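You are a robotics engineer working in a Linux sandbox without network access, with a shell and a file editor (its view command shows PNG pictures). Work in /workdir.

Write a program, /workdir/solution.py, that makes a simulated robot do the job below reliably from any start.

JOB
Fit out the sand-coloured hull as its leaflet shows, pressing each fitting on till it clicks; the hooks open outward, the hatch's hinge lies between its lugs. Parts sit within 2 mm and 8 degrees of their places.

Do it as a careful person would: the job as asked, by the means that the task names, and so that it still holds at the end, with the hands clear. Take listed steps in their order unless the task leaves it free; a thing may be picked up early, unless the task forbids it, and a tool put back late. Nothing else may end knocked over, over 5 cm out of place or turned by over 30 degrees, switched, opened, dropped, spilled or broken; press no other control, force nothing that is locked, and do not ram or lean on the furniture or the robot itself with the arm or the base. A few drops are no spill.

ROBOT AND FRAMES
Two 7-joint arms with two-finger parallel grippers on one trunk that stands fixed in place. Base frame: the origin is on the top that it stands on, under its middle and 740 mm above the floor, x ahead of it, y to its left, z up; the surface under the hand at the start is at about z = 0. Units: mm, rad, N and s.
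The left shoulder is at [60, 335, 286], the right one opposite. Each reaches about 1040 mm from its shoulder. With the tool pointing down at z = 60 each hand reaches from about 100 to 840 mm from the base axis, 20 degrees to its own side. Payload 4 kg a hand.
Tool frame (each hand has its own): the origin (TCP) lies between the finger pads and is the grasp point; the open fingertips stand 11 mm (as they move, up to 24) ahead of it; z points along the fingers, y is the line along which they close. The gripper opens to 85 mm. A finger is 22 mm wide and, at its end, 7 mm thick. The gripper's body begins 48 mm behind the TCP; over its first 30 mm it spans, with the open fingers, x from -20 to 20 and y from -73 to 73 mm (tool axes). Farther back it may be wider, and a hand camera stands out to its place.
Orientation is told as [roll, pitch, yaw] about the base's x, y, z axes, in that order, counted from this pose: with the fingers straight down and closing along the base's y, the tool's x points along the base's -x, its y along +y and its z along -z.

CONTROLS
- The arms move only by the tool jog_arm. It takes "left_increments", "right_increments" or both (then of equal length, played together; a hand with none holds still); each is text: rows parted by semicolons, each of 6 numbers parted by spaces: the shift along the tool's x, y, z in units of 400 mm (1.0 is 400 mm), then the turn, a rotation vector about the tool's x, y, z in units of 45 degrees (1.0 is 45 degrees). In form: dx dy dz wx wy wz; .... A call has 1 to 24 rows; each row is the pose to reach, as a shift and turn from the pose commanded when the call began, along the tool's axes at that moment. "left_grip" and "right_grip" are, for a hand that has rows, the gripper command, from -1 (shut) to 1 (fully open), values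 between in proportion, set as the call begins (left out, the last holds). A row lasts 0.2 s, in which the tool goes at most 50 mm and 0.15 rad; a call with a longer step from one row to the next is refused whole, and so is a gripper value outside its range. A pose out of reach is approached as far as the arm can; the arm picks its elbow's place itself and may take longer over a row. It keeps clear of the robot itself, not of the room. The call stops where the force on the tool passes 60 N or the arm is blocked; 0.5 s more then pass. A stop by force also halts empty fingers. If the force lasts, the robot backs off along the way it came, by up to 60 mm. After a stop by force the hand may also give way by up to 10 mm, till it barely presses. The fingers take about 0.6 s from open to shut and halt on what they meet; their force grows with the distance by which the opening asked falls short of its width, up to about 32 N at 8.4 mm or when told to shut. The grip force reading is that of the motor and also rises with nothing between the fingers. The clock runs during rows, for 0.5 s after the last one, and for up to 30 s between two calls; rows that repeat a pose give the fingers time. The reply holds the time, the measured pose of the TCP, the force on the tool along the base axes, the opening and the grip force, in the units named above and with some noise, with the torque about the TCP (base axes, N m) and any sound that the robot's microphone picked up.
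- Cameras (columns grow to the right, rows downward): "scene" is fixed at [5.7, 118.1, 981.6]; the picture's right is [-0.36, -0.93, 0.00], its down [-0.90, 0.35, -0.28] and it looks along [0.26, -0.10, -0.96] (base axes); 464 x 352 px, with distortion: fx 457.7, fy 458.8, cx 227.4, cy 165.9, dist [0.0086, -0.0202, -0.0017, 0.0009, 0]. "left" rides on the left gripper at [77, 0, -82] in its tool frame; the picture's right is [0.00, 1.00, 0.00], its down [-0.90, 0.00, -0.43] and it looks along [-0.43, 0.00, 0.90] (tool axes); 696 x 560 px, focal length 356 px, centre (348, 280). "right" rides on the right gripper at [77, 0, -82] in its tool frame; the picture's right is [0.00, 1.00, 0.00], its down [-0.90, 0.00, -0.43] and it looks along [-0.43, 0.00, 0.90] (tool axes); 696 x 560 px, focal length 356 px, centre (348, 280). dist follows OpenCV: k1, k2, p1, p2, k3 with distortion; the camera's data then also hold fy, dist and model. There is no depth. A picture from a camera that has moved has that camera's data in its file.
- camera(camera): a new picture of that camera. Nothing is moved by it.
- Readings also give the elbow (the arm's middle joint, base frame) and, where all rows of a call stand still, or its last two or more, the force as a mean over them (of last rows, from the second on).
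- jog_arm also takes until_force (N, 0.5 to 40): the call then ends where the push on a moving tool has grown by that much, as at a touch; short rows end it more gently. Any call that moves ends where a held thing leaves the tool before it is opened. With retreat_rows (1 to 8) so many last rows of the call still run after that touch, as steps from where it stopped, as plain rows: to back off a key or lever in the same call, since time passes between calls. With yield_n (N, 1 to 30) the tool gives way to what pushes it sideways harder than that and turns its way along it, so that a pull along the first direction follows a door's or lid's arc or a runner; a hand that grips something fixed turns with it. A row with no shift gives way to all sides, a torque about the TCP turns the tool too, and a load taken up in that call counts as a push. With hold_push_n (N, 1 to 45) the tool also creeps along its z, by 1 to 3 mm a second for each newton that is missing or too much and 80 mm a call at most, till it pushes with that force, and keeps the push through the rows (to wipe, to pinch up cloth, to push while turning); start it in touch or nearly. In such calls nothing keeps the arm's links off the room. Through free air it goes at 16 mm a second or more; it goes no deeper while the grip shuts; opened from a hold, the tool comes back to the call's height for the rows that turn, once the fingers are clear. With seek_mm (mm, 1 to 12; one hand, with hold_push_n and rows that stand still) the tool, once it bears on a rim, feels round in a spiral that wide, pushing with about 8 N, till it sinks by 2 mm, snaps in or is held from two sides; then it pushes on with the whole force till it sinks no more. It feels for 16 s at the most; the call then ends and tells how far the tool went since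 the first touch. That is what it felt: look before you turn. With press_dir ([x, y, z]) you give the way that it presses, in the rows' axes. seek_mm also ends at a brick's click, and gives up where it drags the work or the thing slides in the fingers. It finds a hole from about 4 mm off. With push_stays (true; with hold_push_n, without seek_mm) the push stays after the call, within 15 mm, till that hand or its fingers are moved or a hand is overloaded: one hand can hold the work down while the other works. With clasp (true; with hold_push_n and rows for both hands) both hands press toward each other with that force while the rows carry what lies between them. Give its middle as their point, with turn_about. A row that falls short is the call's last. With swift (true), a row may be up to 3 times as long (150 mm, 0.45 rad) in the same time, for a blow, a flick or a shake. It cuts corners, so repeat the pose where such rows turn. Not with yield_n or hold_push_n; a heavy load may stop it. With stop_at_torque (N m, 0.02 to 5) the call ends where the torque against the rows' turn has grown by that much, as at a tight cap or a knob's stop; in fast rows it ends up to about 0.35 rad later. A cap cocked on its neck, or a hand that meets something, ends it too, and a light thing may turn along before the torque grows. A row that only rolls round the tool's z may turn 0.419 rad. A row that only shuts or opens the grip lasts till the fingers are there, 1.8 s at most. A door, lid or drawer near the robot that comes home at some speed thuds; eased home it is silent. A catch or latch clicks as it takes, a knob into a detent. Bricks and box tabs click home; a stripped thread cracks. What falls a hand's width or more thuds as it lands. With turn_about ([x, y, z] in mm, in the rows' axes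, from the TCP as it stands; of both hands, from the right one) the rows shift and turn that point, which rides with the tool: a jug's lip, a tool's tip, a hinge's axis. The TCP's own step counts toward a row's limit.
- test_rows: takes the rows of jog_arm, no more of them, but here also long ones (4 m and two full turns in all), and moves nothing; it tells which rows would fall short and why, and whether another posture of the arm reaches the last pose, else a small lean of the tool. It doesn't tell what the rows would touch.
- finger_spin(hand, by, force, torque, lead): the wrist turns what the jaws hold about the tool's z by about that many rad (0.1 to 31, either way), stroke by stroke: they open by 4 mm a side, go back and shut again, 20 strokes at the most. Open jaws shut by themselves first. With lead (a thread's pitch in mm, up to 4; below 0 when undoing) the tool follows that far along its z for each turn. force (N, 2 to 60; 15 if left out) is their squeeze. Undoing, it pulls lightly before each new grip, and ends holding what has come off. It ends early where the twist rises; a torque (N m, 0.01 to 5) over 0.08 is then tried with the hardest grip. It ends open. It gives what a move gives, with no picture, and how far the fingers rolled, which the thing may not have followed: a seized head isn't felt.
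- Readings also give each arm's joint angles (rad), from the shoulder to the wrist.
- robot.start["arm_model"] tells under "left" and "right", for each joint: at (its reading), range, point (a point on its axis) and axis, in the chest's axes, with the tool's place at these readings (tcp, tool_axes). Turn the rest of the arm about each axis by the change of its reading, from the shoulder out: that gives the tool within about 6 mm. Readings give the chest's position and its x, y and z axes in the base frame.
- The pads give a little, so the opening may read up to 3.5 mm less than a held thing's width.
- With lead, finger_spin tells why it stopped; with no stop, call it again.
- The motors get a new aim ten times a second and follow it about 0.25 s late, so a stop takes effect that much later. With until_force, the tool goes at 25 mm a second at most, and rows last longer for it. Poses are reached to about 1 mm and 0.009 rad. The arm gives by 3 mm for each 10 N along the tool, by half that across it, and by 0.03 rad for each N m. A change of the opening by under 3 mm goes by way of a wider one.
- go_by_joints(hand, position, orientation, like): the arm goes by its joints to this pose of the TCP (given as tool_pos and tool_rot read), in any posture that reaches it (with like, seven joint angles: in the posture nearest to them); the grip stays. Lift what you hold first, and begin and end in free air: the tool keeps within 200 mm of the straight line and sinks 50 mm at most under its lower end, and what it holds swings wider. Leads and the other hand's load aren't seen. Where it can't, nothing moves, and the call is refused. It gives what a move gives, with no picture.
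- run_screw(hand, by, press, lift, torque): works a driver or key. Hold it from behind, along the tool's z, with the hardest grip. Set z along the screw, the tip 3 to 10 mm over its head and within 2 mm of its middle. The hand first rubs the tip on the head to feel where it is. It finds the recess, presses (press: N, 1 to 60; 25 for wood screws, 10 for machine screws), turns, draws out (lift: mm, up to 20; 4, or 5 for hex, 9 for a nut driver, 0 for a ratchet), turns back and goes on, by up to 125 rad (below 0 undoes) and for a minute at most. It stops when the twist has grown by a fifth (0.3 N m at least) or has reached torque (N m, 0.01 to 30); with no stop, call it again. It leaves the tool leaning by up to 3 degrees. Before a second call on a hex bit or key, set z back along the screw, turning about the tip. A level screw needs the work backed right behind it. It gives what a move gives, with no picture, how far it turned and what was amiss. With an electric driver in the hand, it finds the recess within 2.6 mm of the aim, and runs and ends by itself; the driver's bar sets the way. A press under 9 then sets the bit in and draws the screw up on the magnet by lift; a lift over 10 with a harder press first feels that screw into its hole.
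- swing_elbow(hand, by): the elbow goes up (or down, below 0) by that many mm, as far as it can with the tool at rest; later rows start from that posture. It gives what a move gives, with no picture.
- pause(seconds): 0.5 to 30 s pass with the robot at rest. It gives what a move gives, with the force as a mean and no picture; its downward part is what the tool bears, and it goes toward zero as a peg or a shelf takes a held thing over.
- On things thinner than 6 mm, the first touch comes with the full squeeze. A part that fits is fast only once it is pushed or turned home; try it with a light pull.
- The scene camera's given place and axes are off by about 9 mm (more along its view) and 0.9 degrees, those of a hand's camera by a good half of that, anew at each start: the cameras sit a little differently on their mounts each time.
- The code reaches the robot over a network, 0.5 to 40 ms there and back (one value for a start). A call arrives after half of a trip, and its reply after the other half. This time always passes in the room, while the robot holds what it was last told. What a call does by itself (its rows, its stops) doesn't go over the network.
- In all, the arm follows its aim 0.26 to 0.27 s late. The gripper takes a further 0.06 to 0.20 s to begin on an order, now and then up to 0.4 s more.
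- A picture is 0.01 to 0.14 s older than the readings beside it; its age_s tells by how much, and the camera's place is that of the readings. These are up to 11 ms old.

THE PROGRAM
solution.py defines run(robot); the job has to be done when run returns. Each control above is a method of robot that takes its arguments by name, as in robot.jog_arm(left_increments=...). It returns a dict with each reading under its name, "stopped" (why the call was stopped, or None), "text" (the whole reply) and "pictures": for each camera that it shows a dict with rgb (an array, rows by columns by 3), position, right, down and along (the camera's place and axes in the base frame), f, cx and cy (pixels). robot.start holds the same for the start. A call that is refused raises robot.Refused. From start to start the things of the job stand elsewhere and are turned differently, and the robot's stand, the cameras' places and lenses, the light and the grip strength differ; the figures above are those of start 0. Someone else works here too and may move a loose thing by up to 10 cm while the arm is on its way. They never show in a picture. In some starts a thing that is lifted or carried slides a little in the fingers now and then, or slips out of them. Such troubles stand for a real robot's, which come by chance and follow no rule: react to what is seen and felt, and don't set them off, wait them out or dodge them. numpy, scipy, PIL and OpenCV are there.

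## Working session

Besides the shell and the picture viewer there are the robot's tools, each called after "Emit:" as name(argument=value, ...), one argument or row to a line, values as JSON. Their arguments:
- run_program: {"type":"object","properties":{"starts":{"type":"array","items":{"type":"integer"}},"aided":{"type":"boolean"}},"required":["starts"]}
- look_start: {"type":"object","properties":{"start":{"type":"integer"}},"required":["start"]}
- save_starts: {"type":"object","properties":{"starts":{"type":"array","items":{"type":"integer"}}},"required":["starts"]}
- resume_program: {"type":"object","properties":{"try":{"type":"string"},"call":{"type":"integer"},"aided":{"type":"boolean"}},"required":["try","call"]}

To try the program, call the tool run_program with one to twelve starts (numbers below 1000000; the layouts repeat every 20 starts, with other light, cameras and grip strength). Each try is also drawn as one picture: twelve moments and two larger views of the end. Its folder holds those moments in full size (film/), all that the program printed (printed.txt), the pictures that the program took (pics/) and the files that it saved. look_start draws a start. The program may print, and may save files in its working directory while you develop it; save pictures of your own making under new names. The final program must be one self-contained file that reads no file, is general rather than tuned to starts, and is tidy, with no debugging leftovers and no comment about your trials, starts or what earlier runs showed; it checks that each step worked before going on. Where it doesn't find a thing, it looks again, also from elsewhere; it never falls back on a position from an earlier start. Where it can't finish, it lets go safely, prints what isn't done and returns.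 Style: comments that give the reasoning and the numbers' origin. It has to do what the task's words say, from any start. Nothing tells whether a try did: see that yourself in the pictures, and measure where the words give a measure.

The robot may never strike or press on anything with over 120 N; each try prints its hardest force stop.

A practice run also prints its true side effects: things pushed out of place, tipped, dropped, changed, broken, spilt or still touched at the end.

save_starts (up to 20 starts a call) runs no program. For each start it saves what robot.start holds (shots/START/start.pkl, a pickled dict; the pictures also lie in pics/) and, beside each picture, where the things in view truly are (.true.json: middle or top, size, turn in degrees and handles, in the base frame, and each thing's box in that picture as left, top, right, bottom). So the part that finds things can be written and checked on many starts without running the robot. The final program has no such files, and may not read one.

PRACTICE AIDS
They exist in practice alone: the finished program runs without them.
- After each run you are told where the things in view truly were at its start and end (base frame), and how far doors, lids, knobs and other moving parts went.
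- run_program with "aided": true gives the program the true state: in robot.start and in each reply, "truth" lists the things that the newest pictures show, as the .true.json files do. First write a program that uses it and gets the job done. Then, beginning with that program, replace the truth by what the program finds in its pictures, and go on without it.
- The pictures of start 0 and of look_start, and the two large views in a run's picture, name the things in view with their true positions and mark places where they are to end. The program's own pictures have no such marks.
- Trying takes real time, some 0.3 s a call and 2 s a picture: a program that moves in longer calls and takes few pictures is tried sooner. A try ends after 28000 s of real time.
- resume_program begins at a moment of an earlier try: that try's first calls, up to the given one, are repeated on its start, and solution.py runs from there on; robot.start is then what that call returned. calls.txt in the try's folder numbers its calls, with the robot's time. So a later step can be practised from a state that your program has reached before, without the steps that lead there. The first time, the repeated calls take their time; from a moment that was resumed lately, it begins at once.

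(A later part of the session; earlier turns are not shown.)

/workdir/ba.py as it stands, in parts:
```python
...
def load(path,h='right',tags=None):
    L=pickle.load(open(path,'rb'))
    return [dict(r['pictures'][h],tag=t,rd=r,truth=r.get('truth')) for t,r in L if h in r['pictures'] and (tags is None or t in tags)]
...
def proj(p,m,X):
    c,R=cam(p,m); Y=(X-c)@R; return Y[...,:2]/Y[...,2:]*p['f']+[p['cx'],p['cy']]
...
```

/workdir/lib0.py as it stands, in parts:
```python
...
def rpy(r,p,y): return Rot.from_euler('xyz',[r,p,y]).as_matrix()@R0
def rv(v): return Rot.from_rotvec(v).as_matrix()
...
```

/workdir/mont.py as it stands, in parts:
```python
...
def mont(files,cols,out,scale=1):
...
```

View /workdir/start0/pics/000_scene.png

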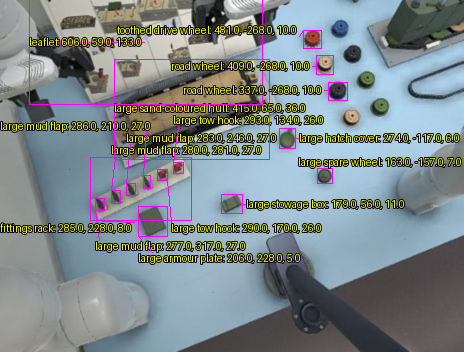

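```bash
cd /workdir && cat e4.py | head -80; cat mont.py; ls runs/015_start24 runs/013_start4 runs/013_start4/pics | head -80; python3 -c "
import pickle
s=pickle.load(open('shots/3/start.pkl','rb'))
print(s.keys())
for k,p in s['pictures'].items(): print(k,{a:b for a,b in p.items() if a!='rgb'})
print(s['arm_model'])
"
```

```text
def run(robot):
    robot=Spy(robot)
    b=Bot(robot); P=np.pi; A=np.array; h='right'
    def jg(p,R):
        for i in range(3):
            b.jgo(h,p,R)
            if np.linalg.norm(b.pose(h)[0]-p)<3: return
        raise Exception('not there')
    park(b,'left')
    S=A([300,-170.])
    def photos(n,tag):
        b.grip(h,1)
        for y,t in ((0,0),(-P/2,-.35),(-P,-.35)):
            R=tool(y,t);c=A([*S,10])-150*(R@[-.43,0,.903]);jg(c-R@[77,0,-82.],R);r=b.shot(h,n+'_'+tag)
        T=[t for t in r['truth'] if n in t['name'] and np.linalg.norm(t['centre'][:2]-S)<45]
        print(n,tag,[(t['centre'],t['yaw'],t['tilt']) for t in T]);return A(T[0]['centre']) if T else None
    def xfer(c0,R0_,w,c1,R1,F=1.5):
        # c0,c1: centres at pick and put-down
        d=6
        while min(c[2]+d*R[2,2]-11*abs(R[2,0]) for c,R in((c0,R0_),(c1,R1)))<1: d-=.25
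        p0=c0+R0_[:,2]*(d-tip(w));p1=c1+R1[:,2]*(d-tip(w))
        jg(p0+[0,0,90],R0_);b.grip(h,(w+12)/42.5-1);fine(b,h,p0,R0_);b.grip(h,-1);w1=b.last['right_grip_width']
        fine(b,h,p0+[0,0,70],R0_,9);b.shot(h,'hand');jg(p1+[0,0,70],R1);fine(b,h,p1+[0,0,4],R1)
        dn=' '.join('%.5f'%v for v in R1.T@[0,0,-7/400])+' 0 0 0'
        b.jog(right_increments=dn,until_force=F);print('  d',d,'w',w1,'dz',round(b.pose(h)[0][2]-p1[2],1),b.last['right_ft_force'])
        b.grip(h,(w+12)/42.5-1);fine(b,h,p1+[0,0,90],R1,9)
    up,dn=tool(0,np.radians(52)),tool(-P,-np.radians(38))
    C=lambda z:A([*S,z])
    # flap: stand, lay, stand, lay ...
    xfer(A([273.4,154,34.]),tool(np.radians(-94)),22,C(26),tool(0));photos('flap','stand')
    xfer(C(26),up,22,C(2.5)+[0,0,0],dn);c=photos('flap','flat')
    xfer(C(2.5),dn,22,C(26),up);photos('flap','stand')
    xfer(C(26),dn,22,C(2.5),up);photos('flap','flat')
    xfer(C(2.5),up,22,C(26),dn);photos('flap','stand')
    xfer(C(26),tool(0),22,A([210,-40,26.]),tool(0))
    xfer(A([267.7,74.5,35.]),tool(np.radians(-94)),8,C(28),tool(-P/2));photos('hook','stand')
    xfer(C(27.5),up,21,C(5),dn);photos('hook','flat')
    xfer(C(5),dn,21,C(27.5),up);photos('hook','stand')
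    xfer(C(28),tool(-P/2),8,A([280,-20,28.]),tool(-P/2))
    for n,xy,y0,w,hx,hz,away in (('box',[149,26],-117,40,11,11,[149,26]),('plate',[187,97],-127,44,26,5,[187,97]),('wheel',[235,-113],-90,30,15,7,[235,-113]),('hatch',[202.4,236],-95,36,18,5,[202,236])):
        xfer(A([*xy,hz]),tool(np.radians(y0)),w,C(hz),tool(0));photos(n,'up')
        xfer(C(hz),dn,w,C(hx),up);c=photos(n,'side')
        if n in('wheel','hatch'): x=A([c[0],c[1],hx])
        else: x=C(hx)
        xfer(x,tool(0,.05),w,C(hx),tool(-P,.05));xfer(C(hx),up,w,C(hz),dn)
        photos(n,'next')
        xfer(C(hz),tool(0),w,A([*away,hz]),tool(np.radians(y0)))
import cv2,numpy as np,sys
def mont(files,cols,out,scale=1):
    ims=[cv2.imread(f) if isinstance(f,str) else f for f in files]
    if scale!=1: ims=[cv2.resize(i,None,fx=scale,fy=scale,interpolation=cv2.INTER_AREA if scale<1 else cv2.INTER_CUBIC) for i in ims]
    h=max(i.shape[0] for i in ims);w=max(i.shape[1] for i in ims)
    rows=(len(ims)+cols-1)//cols
    M=np.zeros((rows*h,cols*w,3),np.uint8)
    for k,i in enumerate(ims):
        M[k//cols*h:k//cols*h+i.shape[0],k%cols*w:k%cols*w+i.shape[1]]=i
    cv2.imwrite(out,M)
runs/013_start4:
calls.txt
film
film.png
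log.pkl
pics
printed.txt
replies.txt
solution.py

runs/013_start4/pics:
000_left.json
000_left.png
000_right.json
000_right.png
000_scene.json
000_scene.png
015_right.json
015_right.png
019_right.json
019_right.png
022_right.json
022_right.png
039_right.json
039_right.png
043_right.json
043_right.png
046_right.json
046_right.png
059_right.json
059_right.png
063_right.json
063_right.png
066_right.json
066_right.png
086_right.json
086_right.png
090_right.json
090_right.png
093_right.json
093_right.png
110_right.json
110_right.png
114_right.json
114_right.png
118_right.json
118_right.png
134_right.json
134_right.png
137_right.json
137_right.png
141_right.json
141_right.png

runs/015_start24:
calls.txt
film
film.png
log.pkl
pics
printed.txt
replies.txt
solution.py
dict_keys(['stopped', 'text', 'time_s', 'left_tool_pos', 'left_tool_rot', 'left_ft_force', 'left_wrist_torque', 'left_grip_width', 'left_grasp_force', 'left_joint angles', 'left_elbow', 'right_tool_pos', 'right_tool_rot', 'right_ft_force', 'right_wrist_torque', 'right_grip_width', 'right_grasp_force', 'right_joint angles', 'right_elbow', 'chest position', 'chest axes', 'pictures', 'arm_model'])
scene {'position': array([  66.4, -704.8,  317.2]), 'right': array([ 0.9064, -0.4225,  0.    ]), 'down': array([-0.0967, -0.2075, -0.9735]), 'along': array([ 0.4113,  0.8823, -0.2289]), 'f': 464.2, 'cx': 227.4, 'cy': 165.9, 'fy': 465.3, 'dist': array([ 0.0086, -0.0202, -0.0017,  0.0009,  0.    ]), 'model': 'radial', 'age_s': 0.098}
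right {'position': array([297.8,  -9.1, 428.8]), 'right': array([-8.e-04,  1.e+00,  3.e-04]), 'down': array([9.027e-01, 6.000e-04, 4.302e-01]), 'along': array([ 4.302e-01,  5.000e-04, -9.027e-01]), 'f': 356.0, 'cx': 348.0, 'cy': 280.0, 'age_s': 0.087}
left {'position': array([330.9, 359.5, 365.5]), 'right': array([-1.e-04,  1.e+00,  3.e-04]), 'down': array([ 0.9031, -0.    ,  0.4295]), 'along': array([ 4.295e-01,  3.000e-04, -9.031e-01]), 'f': 356.0, 'cx': 348.0, 'cy': 280.0, 'age_s': 0.093}
{'left': {'at': [-2.2623, -0.78732, -1.27357, 1.77465, -0.74578, 1.63118, -2.09579], 'range': [[-3.05433, 3.05433], [-2.19911, 2.19911], [-3.05433, 3.05433], [0.03491, 2.53073], [-3.05433, 3.05433], [-2.04204, 2.04204], [-3.05433, 3.05433]], 'point': [[60.0, 330.0, -128.3], [55.9, 326.6, 0.0], [146.0, 207.7, 148.5], [245.2, 90.8, 292.7], [353.7, 268.7, 300.9], [406.9, 360.1, 307.3], [407.1, 360.0, 139.9]], 'axis': [[0.0, 0.0, -1.0], [-0.7702, -0.6377, 0.0], [0.4518, -0.5457, 0.7058], [-0.656, 0.333, 0.6773], [0.5006, 0.8636, 0.0603], [-0.8652, 0.5015, 0.0], [0.0, -0.0001, -1.0]], 'slides': [False, False, False, False, False, False, False], 'tcp': [407.1, 359.9, -2.2], 'tool_axes': [[-1.0, 0.0003, 0.0], [0.0003, 1.0, -0.0001], [0.0, -0.0001, -1.0]]}, 'right': {'at': [0.81891, 0.33161, 0.04102, 1.32575, -0.01274, 1.48423, 2.36265], 'range': [[-3.05433, 3.05433], [-2.19911, 2.19911], [-3.05433, 3.05433], [0.03491, 2.53073], [-3.05433, 3.05433], [-2.04204, 2.04204], [-3.05433, 3.05433]], 'point': [[60.0, -330.0, -128.3], [63.9, -333.7, 0.0], [115.4, -288.0, 199.0], [157.7, -233.4, 397.8], [300.9, -83.0, 379.8], [375.9, -8.7, 370.6], [375.9, -8.7, 203.2]], 'axis': [[0.0, 0.0, 1.0], [-0.7304, 0.683, 0.0], [-0.2223, -0.2378, -0.9455], [-0.7033, 0.7107, -0.0134], [-0.709, -0.7, 0.0861], [-0.7026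, 0.7116, -0.0006], [-0.0006, 0.0002, 1.0]], 'slides': [False, False, False, False, False, False, False], 'tcp': [376.0, -8.7, 61.1], 'tool_axes': [[-1.0, -0.0001, -0.0006], [-0.0001, 1.0, -0.0002], [0.0006, -0.0002, -1.0]]}}
```

```bash
cd /workdir && python3 -c "
import pickle,cv2,numpy as np
from mont import mont
ims=[]
for n in (0,5,10,19):
    s=pickle.load(open(f'shots/{n}/start.pkl','rb'))
    for k in ('scene','left','right'):
        ims.append(cv2.resize(s['pictures'][k]['rgb'][:,:,::-1],(696,560)))
mont(ims,3,'v/a.png',0.75)
"; cat shots/5/pics/000_scene.true.json | head -c 2500
```

```text
{"time_s": 0.0, "things": [{"name": "large mud flap", "centre": [255.0, 323.0, 27.0], "size": [5.0, 22.0, 37.0], "yaw": -86.0, "tilt": 0, "foot_top_z": [8.0, 45.0], "box": [191, 159, 197, 171]}, {"name": "large mud flap", "centre": [257.0, 287.0, 27.0], "size": [5.0, 22.0, 37.0], "yaw": -86.0, "tilt": 0, "foot_top_z": [8.0, 45.0], "box": [201, 165, 208, 177]}, {"name": "large mud flap", "centre": [260.0, 251.0, 27.0], "size": [5.0, 22.0, 37.0], "yaw": -86.0, "tilt": 0, "foot_top_z": [8.0, 45.0], "box": [211, 170, 217, 183]}, {"name": "large mud flap", "centre": [263.0, 215.0, 27.0], "size": [5.0, 22.0, 37.0], "yaw": -86.0, "tilt": 0, "foot_top_z": [8.0, 45.0], "box": [221, 176, 227, 189]}, {"name": "large tow hook", "centre": [278.0, 78.0, 19.0], "size": [21.0, 12.0, 38.0], "yaw": 88.0, "tilt": 0, "foot_top_z": [0.0, 38.0], "box": [263, 202, 271, 215]}, {"name": "large tow hook", "centre": [302.0, 140.0, 13.0], "size": [21.0, 12.0, 38.0], "yaw": 6.0, "tilt": 107, "foot_top_z": [-3.0, 29.0], "box": [250, 187, 260, 199]}, {"name": "large spare wheel", "centre": [160.0, 227.0, 7.0], "size": [30.0, 30.0, 14.0], "yaw": -22.0, "tilt": 0, "foot_top_z": [0.0, 14.0], "box": [189,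 201, 200, 213]}, {"name": "large armour plate", "centre": [172.0, -50.0, 5.0], "size": [52.0, 44.0, 10.0], "yaw": 25.0, "tilt": 0, "foot_top_z": [0.0, 10.0], "box": [269, 253, 291, 277]}, {"name": "large hatch cover", "centre": [289.0, -109.0, 6.0], "size": [46.0, 36.0, 11.0], "yaw": -123.0, "tilt": 0, "foot_top_z": [0.0, 11.0], "box": [322, 241, 337, 258]}, {"name": "large stowage box", "centre": [251.0, -40.0, 11.0], "size": [22.0, 40.0, 22.0], "yaw": -92.0, "tilt": 0, "foot_top_z": [0.0, 22.0], "box": [288, 231, 306, 251]}, {"name": "large sand-coloured hull", "centre": [415.0, 65.0, 36.0], "size": [338.0, 127.0, 53.0], "yaw": -90.0, "tilt": 0, "foot_top_z": [10.0, 63.0], "box": [244, 142, 368, 231]}, {"name": "leaflet", "centre": [618.0, 69.0, 133.0], "size": [420.0, 193.0, 265.0], "yaw": -95.0, "tilt": 0, "foot_top_z": [0.0, 265.0], "box": [269, 44, 411, 195]}, {"name": "fittings rack", "centre": [261.0, 233.0, 8.0], "size": [220.0, 48.0, 15.0], "yaw": -86.0, "tilt": 0, "foot_top_z": [0.0, 15.0], "box": [184, 166, 257, 211]}, {"name": "road wheel", "centre": [409.0, -268.0, 10.0], "size": [41.0, 41.0, 20.0], "yaw": -90.0, "tilt": 0, "foot_top_z": [0.0, 20.0]}, {"name": "road wheel", "centre": [337.0, -268.0, 10.0], "size": [41.0, 41.0, 20.0], "yaw": -90.0, "tilt": 0, "foot_top_z": [0.
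```

View /workdir/v/a.png

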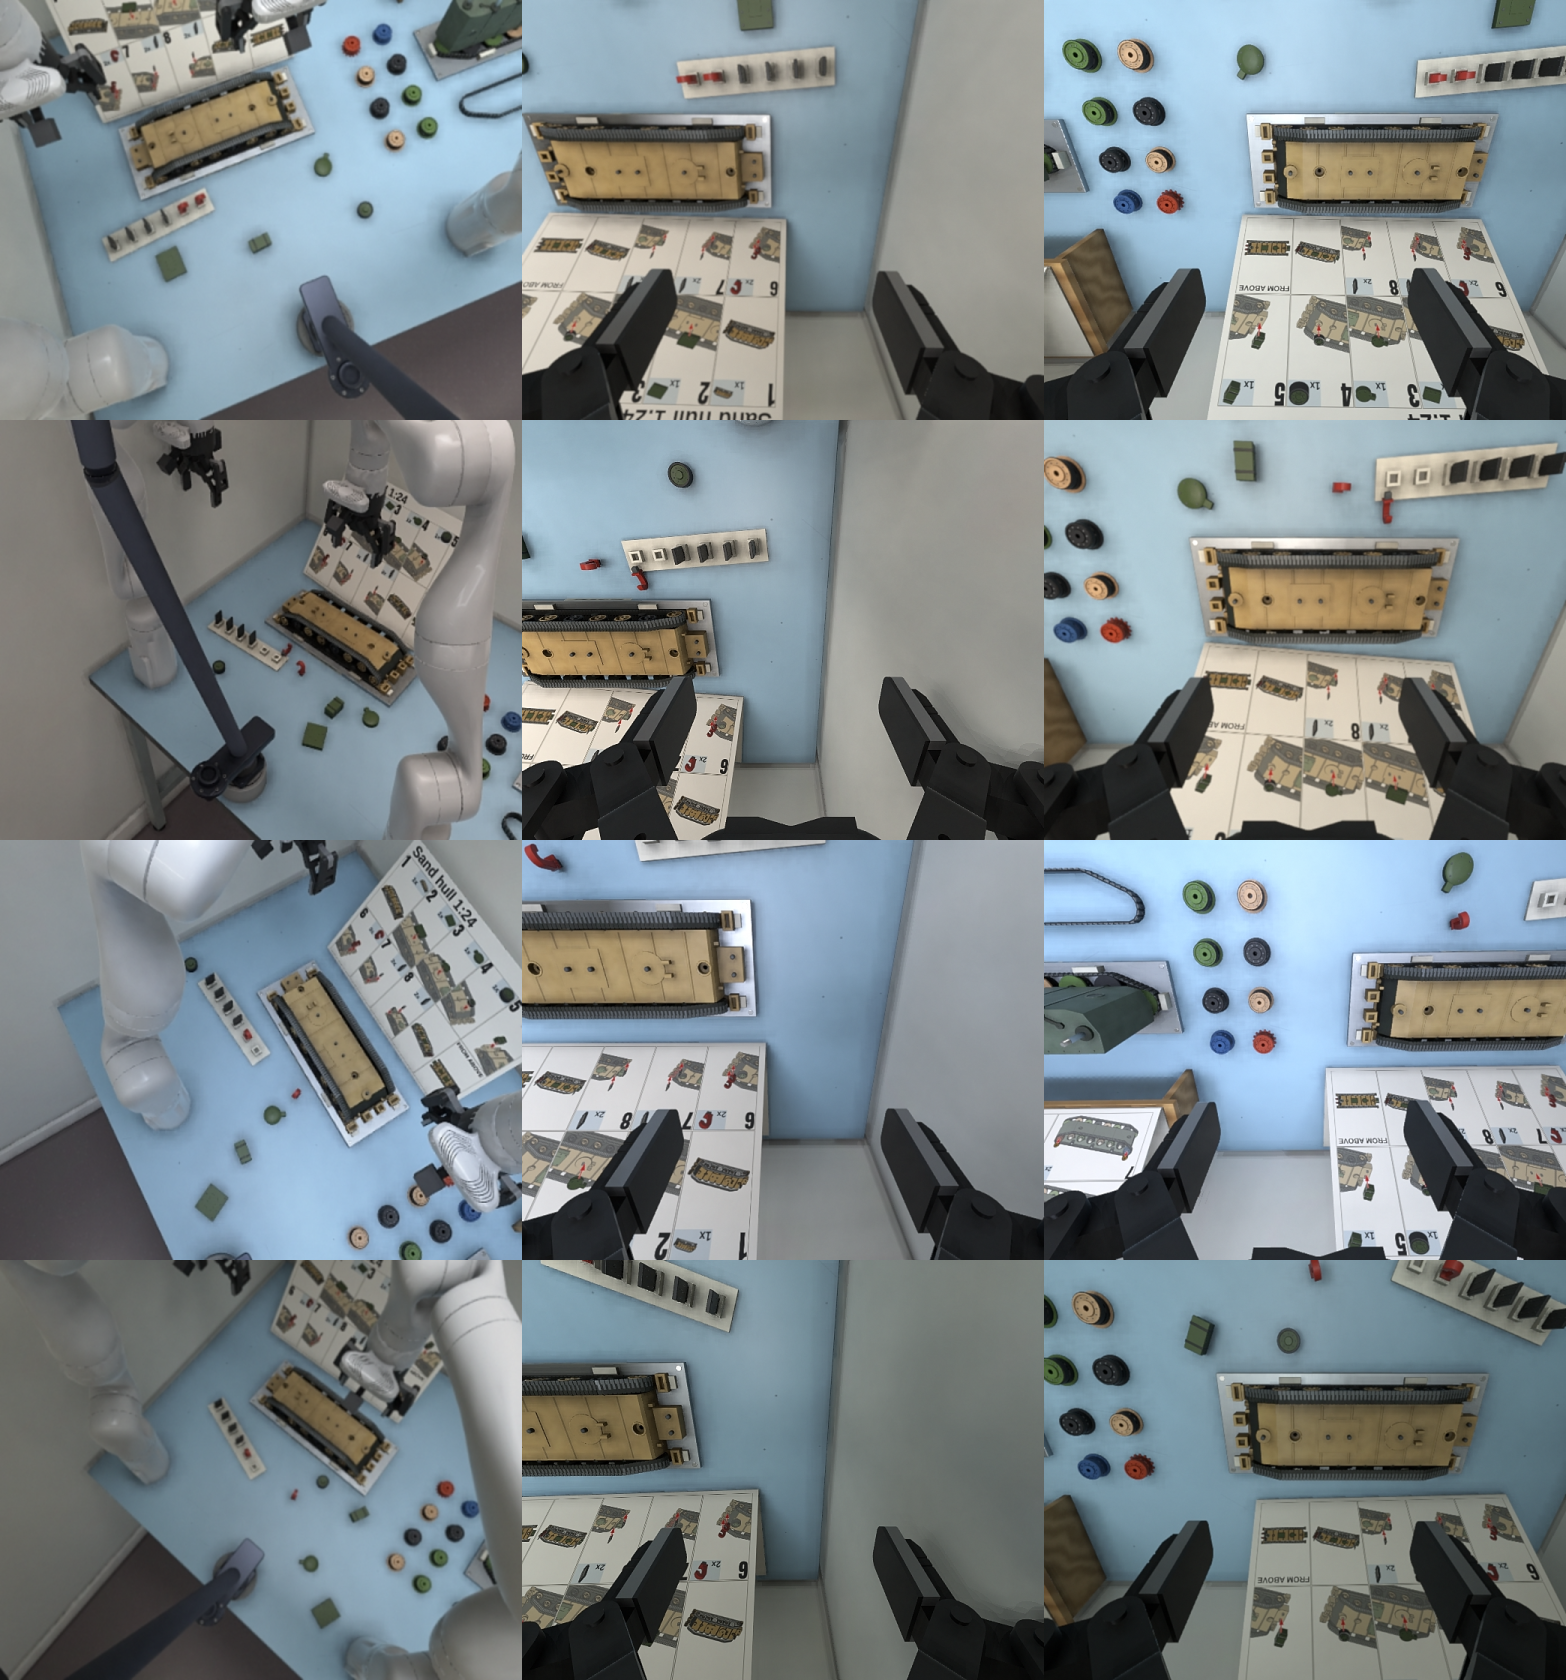

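```bash
cd /workdir && python3 -c "
import pickle,cv2,numpy as np
from mont import mont
from ba import load
V=load('runs/015_start24/log.pkl')
print([p['tag'] for p in V])
ims=[p['rgb'][180:400,238:458,::-1] for p in V if p['tag']!='hand']
mont(ims,9,'v/a.png',0.9)
V=load('runs/013_start4/log.pkl')
print([p['tag'] for p in V])
ims=[p['rgb'][130:560,148:548,::-1] for p in V]
mont(ims,6,'v/b.png',0.7)
"
```

```text
['hand', 'flap_stand', 'flap_stand', 'flap_stand', 'hand', 'flap_flat', 'flap_flat', 'flap_flat', 'hand', 'flap_stand', 'flap_stand', 'flap_stand', 'hand', 'flap_flat', 'flap_flat', 'flap_flat', 'hand', 'flap_stand', 'flap_stand', 'flap_stand', 'hand', 'hand', 'hook_stand', 'hook_stand', 'hook_stand', 'hand', 'hook_flat', 'hook_flat', 'hook_flat', 'hand', 'hook_stand', 'hook_stand', 'hook_stand', 'hand', 'hand', 'box_up', 'box_up', 'box_up', 'hand', 'box_side', 'box_side', 'box_side', 'hand', 'hand', 'box_next', 'box_next', 'box_next', 'hand', 'hand', 'plate_up', 'plate_up', 'plate_up', 'hand', 'plate_side', 'plate_side', 'plate_side', 'hand', 'hand', 'plate_next', 'plate_next', 'plate_next', 'hand', 'hand', 'wheel_up', 'wheel_up', 'wheel_up', 'hand', 'wheel_side', 'wheel_side', 'wheel_side', 'hand', 'hand', 'wheel_next', 'wheel_next', 'wheel_next', 'hand', 'hand', 'hatch_up', 'hatch_up', 'hatch_up', 'hand', 'hatch_side', 'hatch_side', 'hatch_side']
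['flap', 'flap', 'flap', 'flap', 'flap', 'flap', 'flap', 'flap', 'flap', 'flap', 'flap', 'flap', 'plate', 'plate', 'plate', 'box', 'box', 'box']
```

View /workdir/v/a.png

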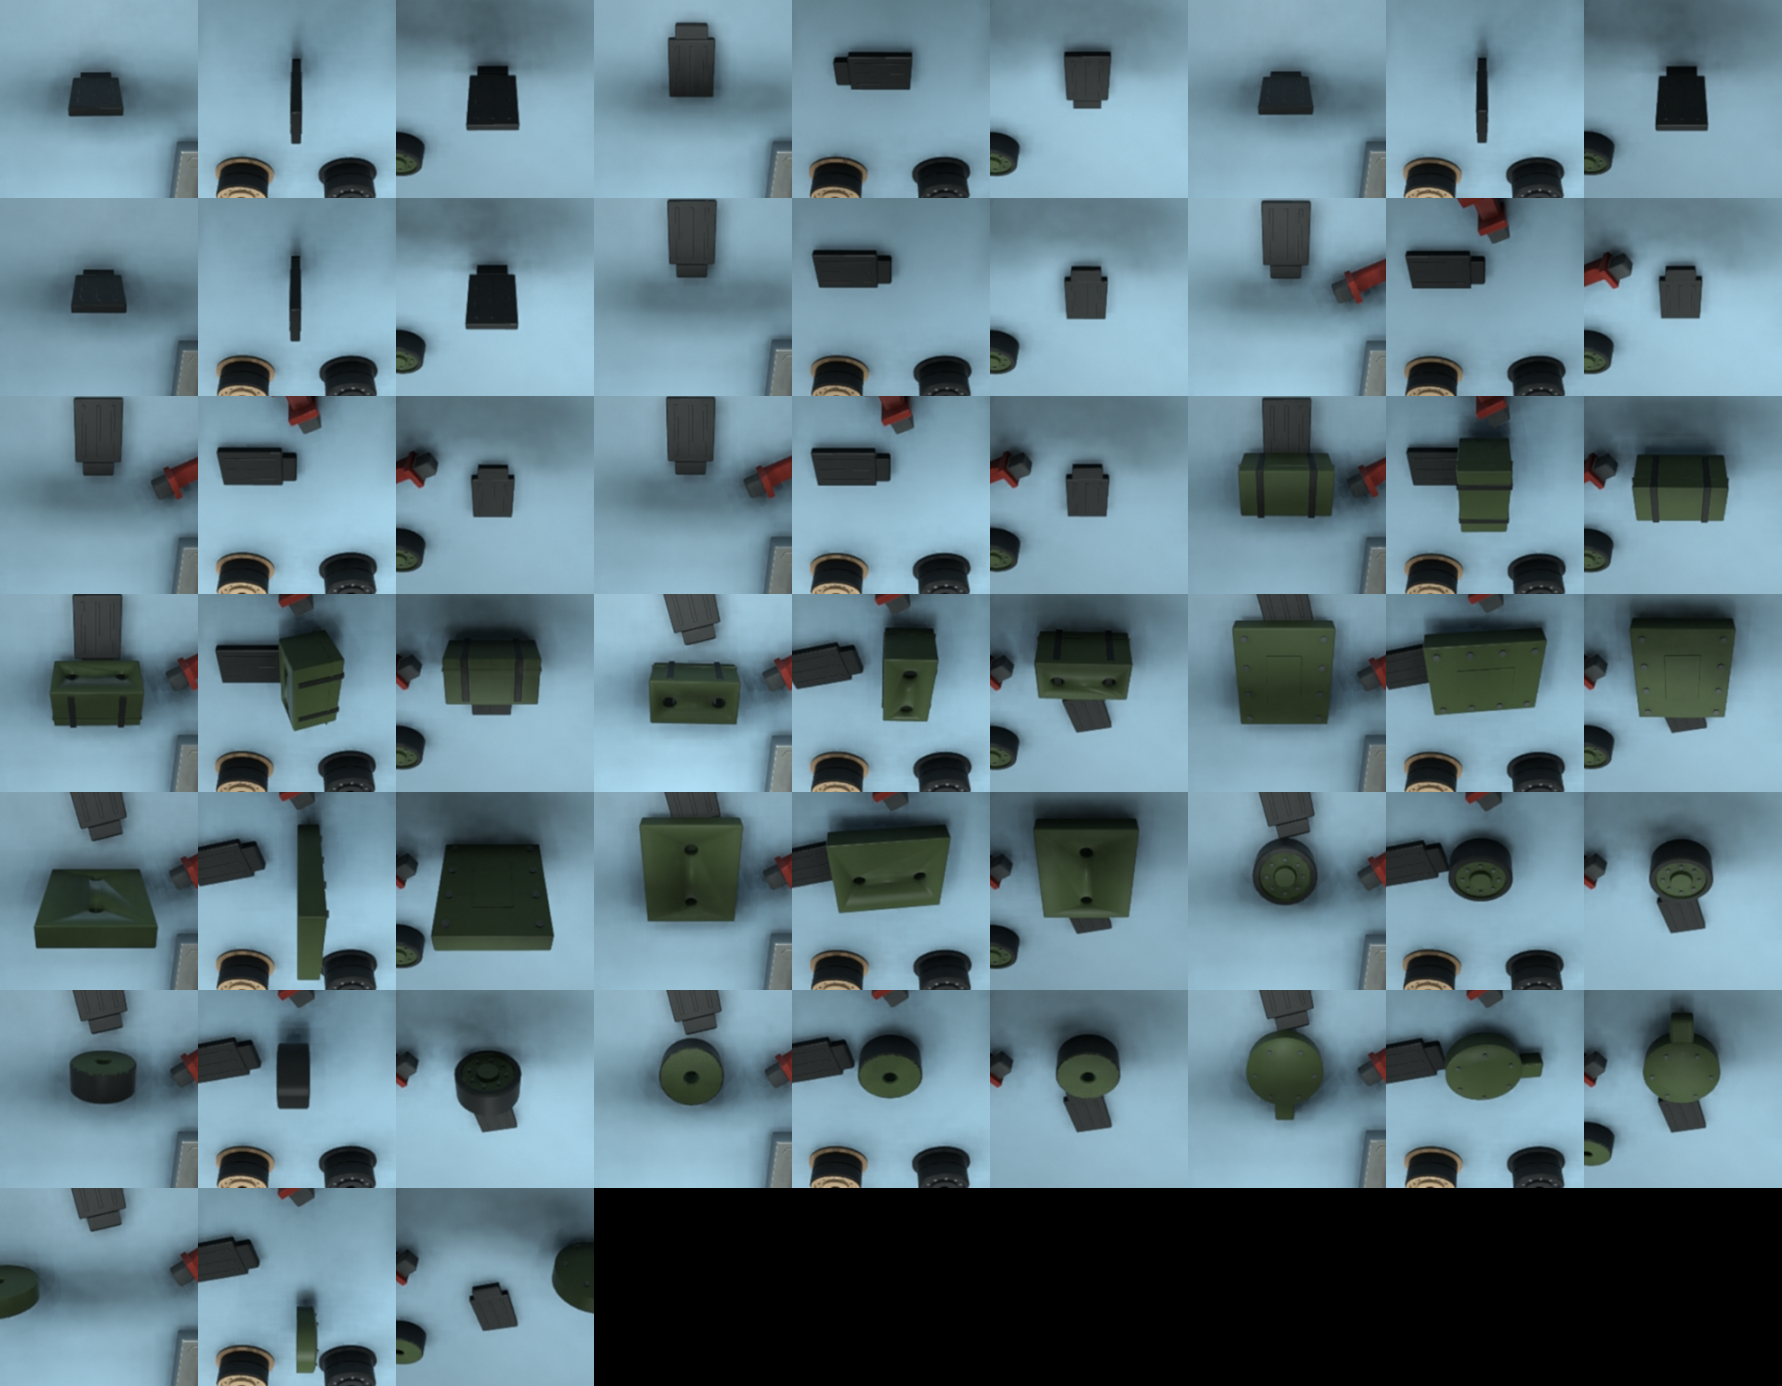

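View /workdir/v/b.png

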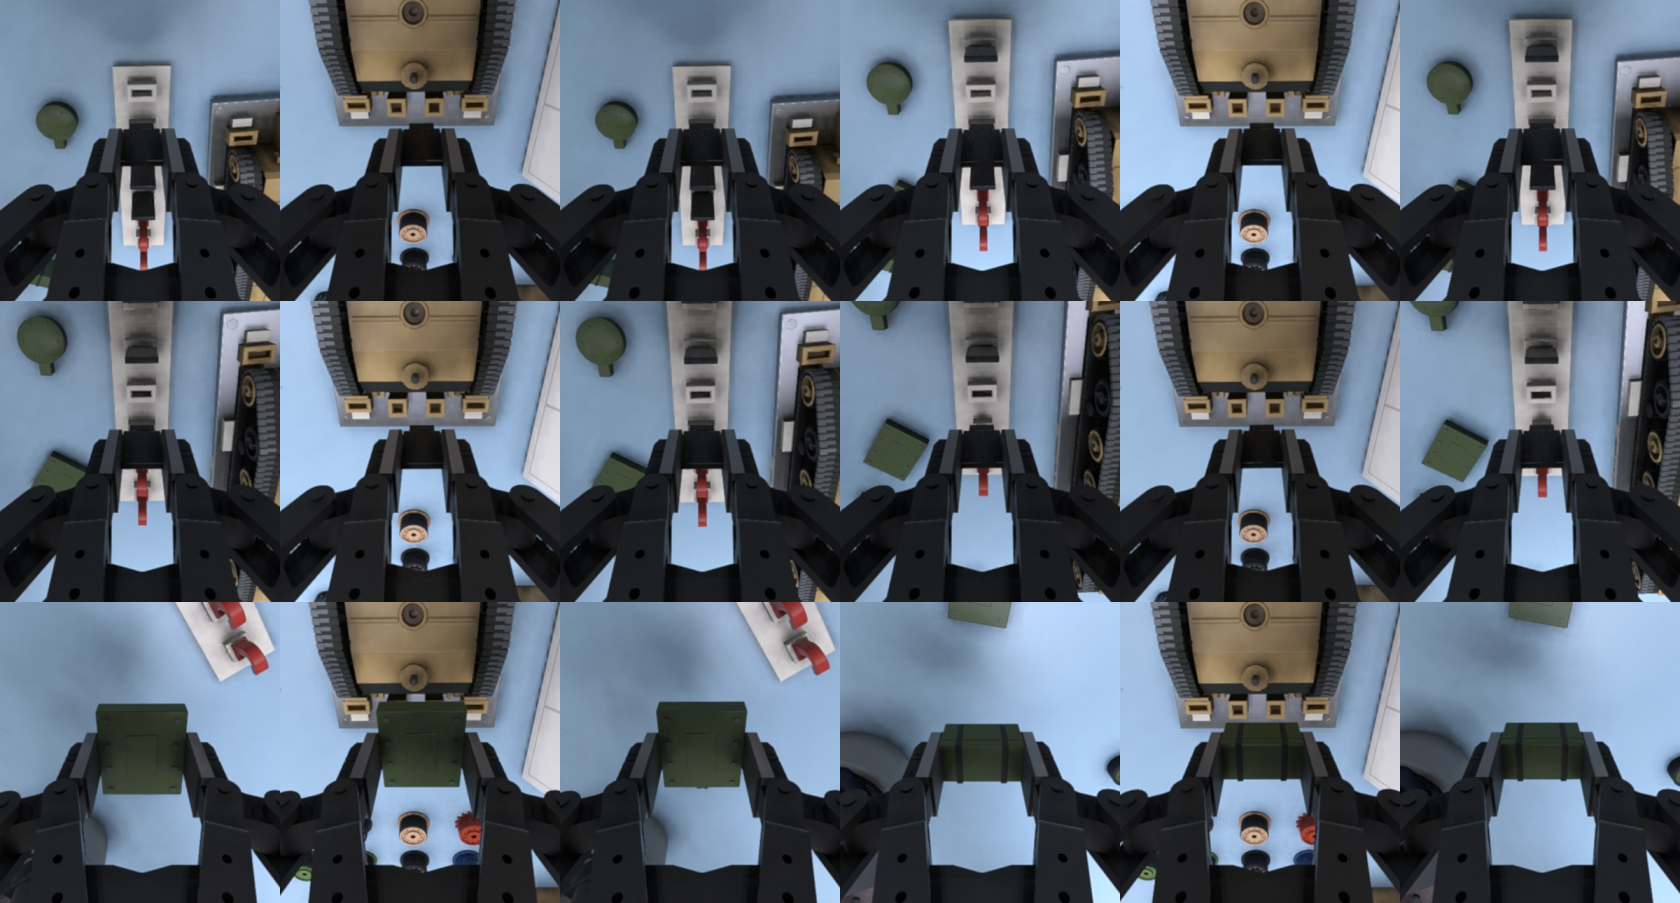

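```bash
cd /workdir && cat > t2.py <<'E'
import pickle,cv2,numpy as np,json,glob
from ba import load,proj
np.set_printoptions(suppress=True,linewidth=170,precision=2)
def table(rgb):
    s=rgb[:340:4,::4].reshape(-1,3).astype(float)+1
    lum=s.mean(1);s=s[lum>.55*np.percentile(lum,90)]
    br=s[:,2]/s[:,0];k=br>.93*np.percentile(br,93)
    return np.median(s[k],0),k.sum()
for n in range(20):
    s=pickle.load(open(f'shots/{n}/start.pkl','rb'))
    p=s['pictures']['right'];T=json.load(open(f'shots/{n}/pics/000_right.true.json'))['things']
    t,k=table(p['rgb']);H=[x for x in T if 'sand' in x['name']][0]['centre']
    def at(P):
        u=proj(p,np.zeros(6),np.array(P,float)).round().astype(int)
        if not(3<u[0]<690 and 3<u[1]<550): return np.zeros(3)
        return np.median(p['rgb'][u[1]-2:u[1]+3,u[0]-2:u[0]+3].reshape(-1,3),0)/t
    print(n,t,k,(t/t[1]),'L',table(s['pictures']['left']['rgb'])[0],'sand',at([H[0]-20,H[1]-60,52]),'trk',at([H[0]-55,H[1]-60,60]))
for f in sorted(glob.glob('runs/013_start*/log.pkl'))[:3]:
    print(f,[tuple(int(v) for v in table(p['rgb'])[0]) for p in load(f)[:9]])
E
python3 t2.py
```

```text
0 [164. 198. 222.] 9037 [0.83 1.   1.12] L [139. 161. 173.] sand [1.06 0.78 0.5 ] trk [0.68 0.6  0.54]
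1 [124. 150. 166.] 8308 [0.83 1.   1.11] L [120. 144. 167.] sand [0.99 0.71 0.45] trk [0.52 0.46 0.42]
2 [134. 156. 171.] 6869 [0.86 1.   1.1 ] L [132. 158. 176.] sand [1.22 0.88 0.6 ] trk [0.43 0.36 0.32]
3 [155. 188. 211.] 9317 [0.82 1.   1.12] L [111. 131. 140.] sand [1.12 0.84 0.55] trk [0.42 0.34 0.29]
4 [153. 180. 214.] 9488 [0.85 1.   1.19] L [108. 136. 159.] sand [1.04 0.77 0.51] trk [0.58 0.51 0.47]
5 [164. 186. 196.] 8565 [0.88 1.   1.05] L [149. 174. 187.] sand [1.12 0.82 0.53] trk [0.71 0.62 0.55]
6 [146. 175. 201.] 9065 [0.83 1.   1.15] L [113. 136. 155.] sand [0.97 0.7  0.45] trk [0.67 0.58 0.53]
7 [111. 137. 159.] 8903 [0.81 1.   1.16] L [118. 142. 160.] sand [1.12 0.79 0.52] trk [0.48 0.42 0.38]
8 [147. 175. 195.] 8906 [0.84 1.   1.11] L [126. 148. 162.] sand [0.88 0.65 0.44] trk [0.21 0.18 0.15]
9 [146. 171. 184.] 8764 [0.85 1.   1.08] L [152. 169. 174.] sand [1.1  0.8  0.51] trk [0.38 0.33 0.28]
10 [163. 200. 239.] 7127 [0.81 1.   1.2 ] L [136. 164. 191.] sand [1.04 0.77 0.49] trk [0.57 0.5  0.45]
11 [145. 177. 199.] 8631 [0.82 1.   1.12] L [107. 129. 140.] sand [1.1  0.82 0.54] trk [0.6  0.54 0.49]
12 [127. 144. 154.] 9110 [0.88 1.   1.07] L [147. 177. 194.] sand [1.01 0.74 0.49] trk [0.43 0.36 0.27]
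13 [167. 198. 215.] 9537 [0.84 1.   1.09] L [130. 157. 171.] sand [1.   0.72 0.46] trk [0.56 0.48 0.44]
14 [144. 163. 170.] 8896 [0.88 1.   1.04] L [147. 166. 173.] sand [1.   0.72 0.46] trk [0.63 0.55 0.49]
15 [138. 166. 192.] 9192 [0.83 1.   1.16] L [130. 161. 186.] sand [1.05 0.78 0.52] trk [0.75 0.67 0.62]
16 [112. 138. 151.] 5828 [0.81 1.   1.09] L [108. 135. 149.] sand [1.31 0.96 0.65] trk [0.9  0.77 0.69]
17 [178. 209. 228.] 8579 [0.85 1.   1.09] L [134. 157. 172.] sand [0.98 0.72 0.45] trk [0.48 0.42 0.37]
18 [134. 157. 170.] 8866 [0.85 1.   1.08] L [122. 144. 157.] sand [1.13 0.83 0.53] trk [0.71 0.62 0.56]
19 [118. 147. 161.] 8730 [0.8 1.  1.1] L [117. 143. 155.] sand [1.05 0.76 0.49] trk [0.67 0.58 0.53]
runs/013_start0/log.pkl [(102, 125, 139), (159, 191, 213), (116, 143, 158), (109, 134, 149), (155, 186, 207), (122, 149, 165), (163, 196, 218), (121, 148, 164), (120, 147, 163)]
runs/013_start14/log.pkl [(92, 106, 112), (141, 160, 167), (98, 113, 119), (97, 112, 118), (140, 159, 166), (102, 118, 124), (104, 120, 126), (137, 155, 162), (109, 125, 131)]
runs/013_start17/log.pkl [(127, 150, 164), (166, 195, 213), (132, 157, 170), (132, 156, 170), (175, 205, 224), (122, 145, 158), (132, 155, 170), (166, 195, 212), (134, 158, 172)]
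```

```bash
cd /workdir && cat runs/*/replies.txt | grep -v -E '^(#|left_|right_|time|chest|head)' | sed -E 's/[-0-9.]+/N/g' | sort | uniq -c | sort -rn | head -30; grep -h -B3 -A22 'left the tool' runs/013_start*/replies.txt | head -60; python3 - <<'E'
import pickle,numpy as np
from scipy.spatial.transform import Rotation as Rot
from lib0 import rpy,rv
for n in range(0,20,3):
    s=pickle.load(open(f'shots/{n}/start.pkl','rb'))
    for h,g in (('left',1),('right',-1)):
        q=np.array(s[h+'_joint angles'])*[-g,1,g,1,g,1,g];R=np.eye(3);p=np.array([60,330*g,285.8])
        for i,a in enumerate(q):
            R=R@rv(np.eye(3)[2-i%2]*a)
            if i%2: p=p+R[:,2]*(420.8,314.4,309.5)[i//2]
        R=R@np.diag([-1,-1,1]);Rt=rpy(*s[h+'_tool_rot']);P=s['pictures'][h]
        print(n,h,(p-s[h+'_tool_pos']).round(1),Rot.from_matrix(R@Rt.T).magnitude().round(4),s['chest position'],(Rt.T@(P['position']-s[h+'_tool_pos'])).round(1),(Rt.T@P['along']).round(3))
E
```

```text
    532 right joints allow a turn about the tool's z of: [N, N]
    267 taken
     24 stopped in row N (right hand): the force on the tool changed by as much as was asked; the commanded pose now lies on the row's line, as far along as the tool got
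      8 heard: snap
      7 stopped (right hand): the held thing left the tool; the commanded pose is now the measured one
      5 heard: pop
      1 stopped in row N (right hand): the held thing left the tool; the commanded pose is now the measured one
right_elbow: [236.6, -225.3, 649.9]
chest position: [0.1, -0.2, 285.8]
chest axes: [[1.0, 0.0, 0.0], [0.0, 1.0, 0.0], [0.0, 0.0, 1.0]]
stopped (right hand): the held thing left the tool; the commanded pose is now the measured one
#29 pause {'seconds': 0.5}
time_s: 42.0
left_tool_pos: [329.9, 300.3, 499.7]
left_tool_rot: [0.0, 0.0, 0.0]
left_ft_force: [-0.2, 0.2, -0.2]
left_mean force: [-0.06, -0.26, 0.09]
left_wrist_torque: [0.01, -0.02, 0.02]
left_grip_width: 85.3
left_grasp_force: 0.0
left_joint angles: [-0.009, -0.058, -0.103, 1.292, -0.007, 1.906, 3.047]
left_elbow: [34.0, 335.9, 705.1]
right_tool_pos: [420.2, -80.1, 130.2]
right_tool_rot: [0.002, 0.002, -1.569]
right_ft_force: [-0.5, 0.6, -0.3]
right_mean force: [-0.01, 0.13, -0.02]
right_wrist_torque: [0.03, 0.01, -0.01]
right_grip_width: 0.1
right_grasp_force: 25.6
right_joint angles: [0.576, 0.513, -0.038, 1.801, 0.024, 0.824, 0.946]
right_elbow: [236.6, -225.3, 649.9]
chest position: [0.1, -0.2, 285.8]
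chest axes: [[1.0, 0.0, 0.0], [0.0, 1.0, 0.0], [0.0, 0.0, 1.0]]
--
right_elbow: [236.0, -220.5, 649.7]
chest position: [0.1, 0.0, 285.8]
chest axes: [[1.0, 0.0, 0.0], [0.0, 1.0, 0.0], [0.0, 0.0, 1.0]]
stopped (right hand): the held thing left the tool; the commanded pose is now the measured one
#14 pause {'seconds': 0.5}
time_s: 37.3
left_tool_pos: [330.3, 300.1, 500.4]
left_tool_rot: [-0.004, 0.002, 0.003]
left_ft_force: [-0.4, 0.8, 0.2]
left_mean force: [0.14, 0.13, 0.02]
left_wrist_torque: [-0.01, 0.0, -0.03]
left_grip_width: 85.3
left_grasp_force: 0.0
left_joint angles: [0.192, -0.061, 0.08, 1.295, 0.002, 1.908, 3.026]
left_elbow: [39.7, 335.8, 706.1]
right_tool_pos: [420.2, -79.9, 130.3]
right_tool_rot: [0.002, -0.002, -1.573]
right_ft_force: [0.0, 0.4, -1.1]
right_mean force: [0.05, 0.17, 0.09]
right_wrist_torque: [-0.02, 0.02, 0.0]
right_grip_width: 0.1
right_grasp_force: 25.5
right_joint angles: [0.585, 0.515, -0.03, 1.799, 0.023, 0.827, 0.944]
right_elbow: [236.0, -220.5, 649.7]
chest position: [0.1, 0.0, 285.8]
chest axes: [[1.0, 0.0, 0.0], [0.0, 1.0, 0.0], [0.0, 0.0, 1.0]]
--
right joints allow a turn about the tool's z of: [4.189, -3.142]
chest position: [0.1, 0.0, 285.8]
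chest axes: [[1.0, 0.0, 0.0], [0.0, 1.0, 0.0], [0.0, 0.0, 1.0]]
stopped in row 1 (right hand): the held thing left the tool; the commanded pose is now the measured one
#39 go_by_joints {'hand': 'right', 'position': [286.0, 210.0, 110.0], 'orientation': [0.0, 0.0, -1.4835298641951802], 'like': [1.126, 0.908, -0.093, 1.288, 0.094, 0.948, 0.417]}
time_s: 63.7Traceback (most recent call last):
  File "<stdin>", line 12, in <module>
AttributeError: 'float' object has no attribute 'round'
```

```bash
cd /workdir && python3 - <<'E'
import pickle,numpy as np
from scipy.spatial.transform import Rotation as Rot
from lib0 import rpy,rv
for n in range(0,20,3):
    s=pickle.load(open(f'shots/{n}/start.pkl','rb'))
    for h,g in (('left',1),('right',-1)):
        q=np.array(s[h+'_joint angles'])*[-g,1,g,1,g,1,g];R=np.eye(3);p=np.array([60,330*g,285.8])
        for i,a in enumerate(q):
            R=R@rv(np.eye(3)[2-i%2]*a)
            if i%2: p=p+R[:,2]*(420.8,314.4,309.5)[i//2]
        R=R@np.diag([-1,-1,1]);Rt=rpy(*s[h+'_tool_rot']);P=s['pictures'][h]
        print(n,h,(p-s[h+'_tool_pos']).round(1),round(Rot.from_matrix(R@Rt.T).magnitude(),4),s['chest position'],(Rt.T@(P['position']-s[h+'_tool_pos'])).round(1),(Rt.T@P['along']).round(3),s[h+'_tool_pos'])
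E
grep -h -E 'heard|leant' runs/*/replies.txt | sort | uniq -c; cat runs/013_start4/calls.txt | head -12
```

```text
0 left [1.9 1.2 0.1] 0.0012 [0.1, -0.2, 285.8] [ 77.7   0.5 -82.1] [-0.431  0.001  0.903] [376.2, 264.3, 349.9]
0 right [ 1.  -0.5 -0.7] 0.0024 [0.1, -0.2, 285.8] [ 77.2   0.5 -82.5] [-0.431  0.     0.902] [374.0, -38.8, 348.4]
3 left [-0.  11.6  8.5] 0.0018 [-0.1, -0.1, 285.6] [ 76.2  -0.4 -81.9] [-0.43   0.     0.903] [407.1, 359.9, 283.6]
3 right [ 1.  -1.5 -0.2] 0.0018 [-0.1, -0.1, 285.6] [ 78.3  -0.2 -81.8] [-0.43   0.     0.903] [376.1, -8.9, 347.0]
6 left [4.4 6.5 4.4] 0.0022 [0.0, 0.0, 285.8] [ 76.4  -0.3 -81.9] [-0.43   0.     0.903] [233.0, 295.3, 319.5]
6 right [ 1.4 -0.5 -0.5] 0.0008 [0.0, 0.0, 285.8] [ 76.8  -0.5 -82.4] [-0.43   0.     0.903] [375.7, -21.8, 273.2]
9 left [-0.   1.4 -0.1] 0.0024 [0.1, -0.1, 285.7] [ 77.4   0.3 -82.1] [-0.428  0.     0.904] [258.2, 273.7, 281.3]
9 right [ 0.6 -0.2 -0.7] 0.003 [0.1, -0.1, 285.7] [ 77.    0.4 -82.4] [-0.428  0.     0.904] [373.7, -42.1, 370.2]
12 left [4.8 6.2 2.1] 0.0013 [-0.1, 0.0, 285.7] [ 76.7   0.7 -81.9] [-0.431 -0.002  0.902] [278.8, 365.6, 346.3]
12 right [ 0.7 -0.4 -0.1] 0.0018 [-0.1, 0.0, 285.7] [ 76.5   0.4 -82.6] [-0.432 -0.001  0.902] [374.1, 40.1, 309.4]
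15 left [4.5 9.8 4.4] 0.0021 [0.2, -0.2, 285.7] [ 76.4  -0.3 -79.3] [-0.432  0.001  0.902] [291.2, 355.9, 302.3]
15 right [ 0.1 -0.8 -0.7] 0.0029 [0.2, -0.2, 285.7] [ 77.3   0.2 -82.4] [-0.432  0.001  0.902] [375.7, 16.4, 291.9]
18 left [2.4 5.1 3.9] 0.0015 [-0.0, -0.0, 285.8] [ 77.6  -1.2 -81.8] [-0.43  -0.001  0.903] [205.4, 314.9, 311.0]
18 right [ 1.5 -1.2 -0.3] 0.0022 [-0.0, -0.0, 285.8] [ 77.   -0.6 -82.8] [-0.431 -0.002  0.902] [368.7, 74.3, 320.3]
      5 heard: pop
      8 heard: snap
1 15.8 s go_by_joints
2 16.8 s pause
3 23.3 s go_by_joints
4 24.3 s pause
5 25.4 s jog_arm
6 26.6 s go_by_joints
7 27.3 s go_by_joints
8 28.1 s go_by_joints
9 28.8 s go_by_joints
10 29.9 s jog_arm
11 31.1 s go_by_joints
12 31.1 s camera
```

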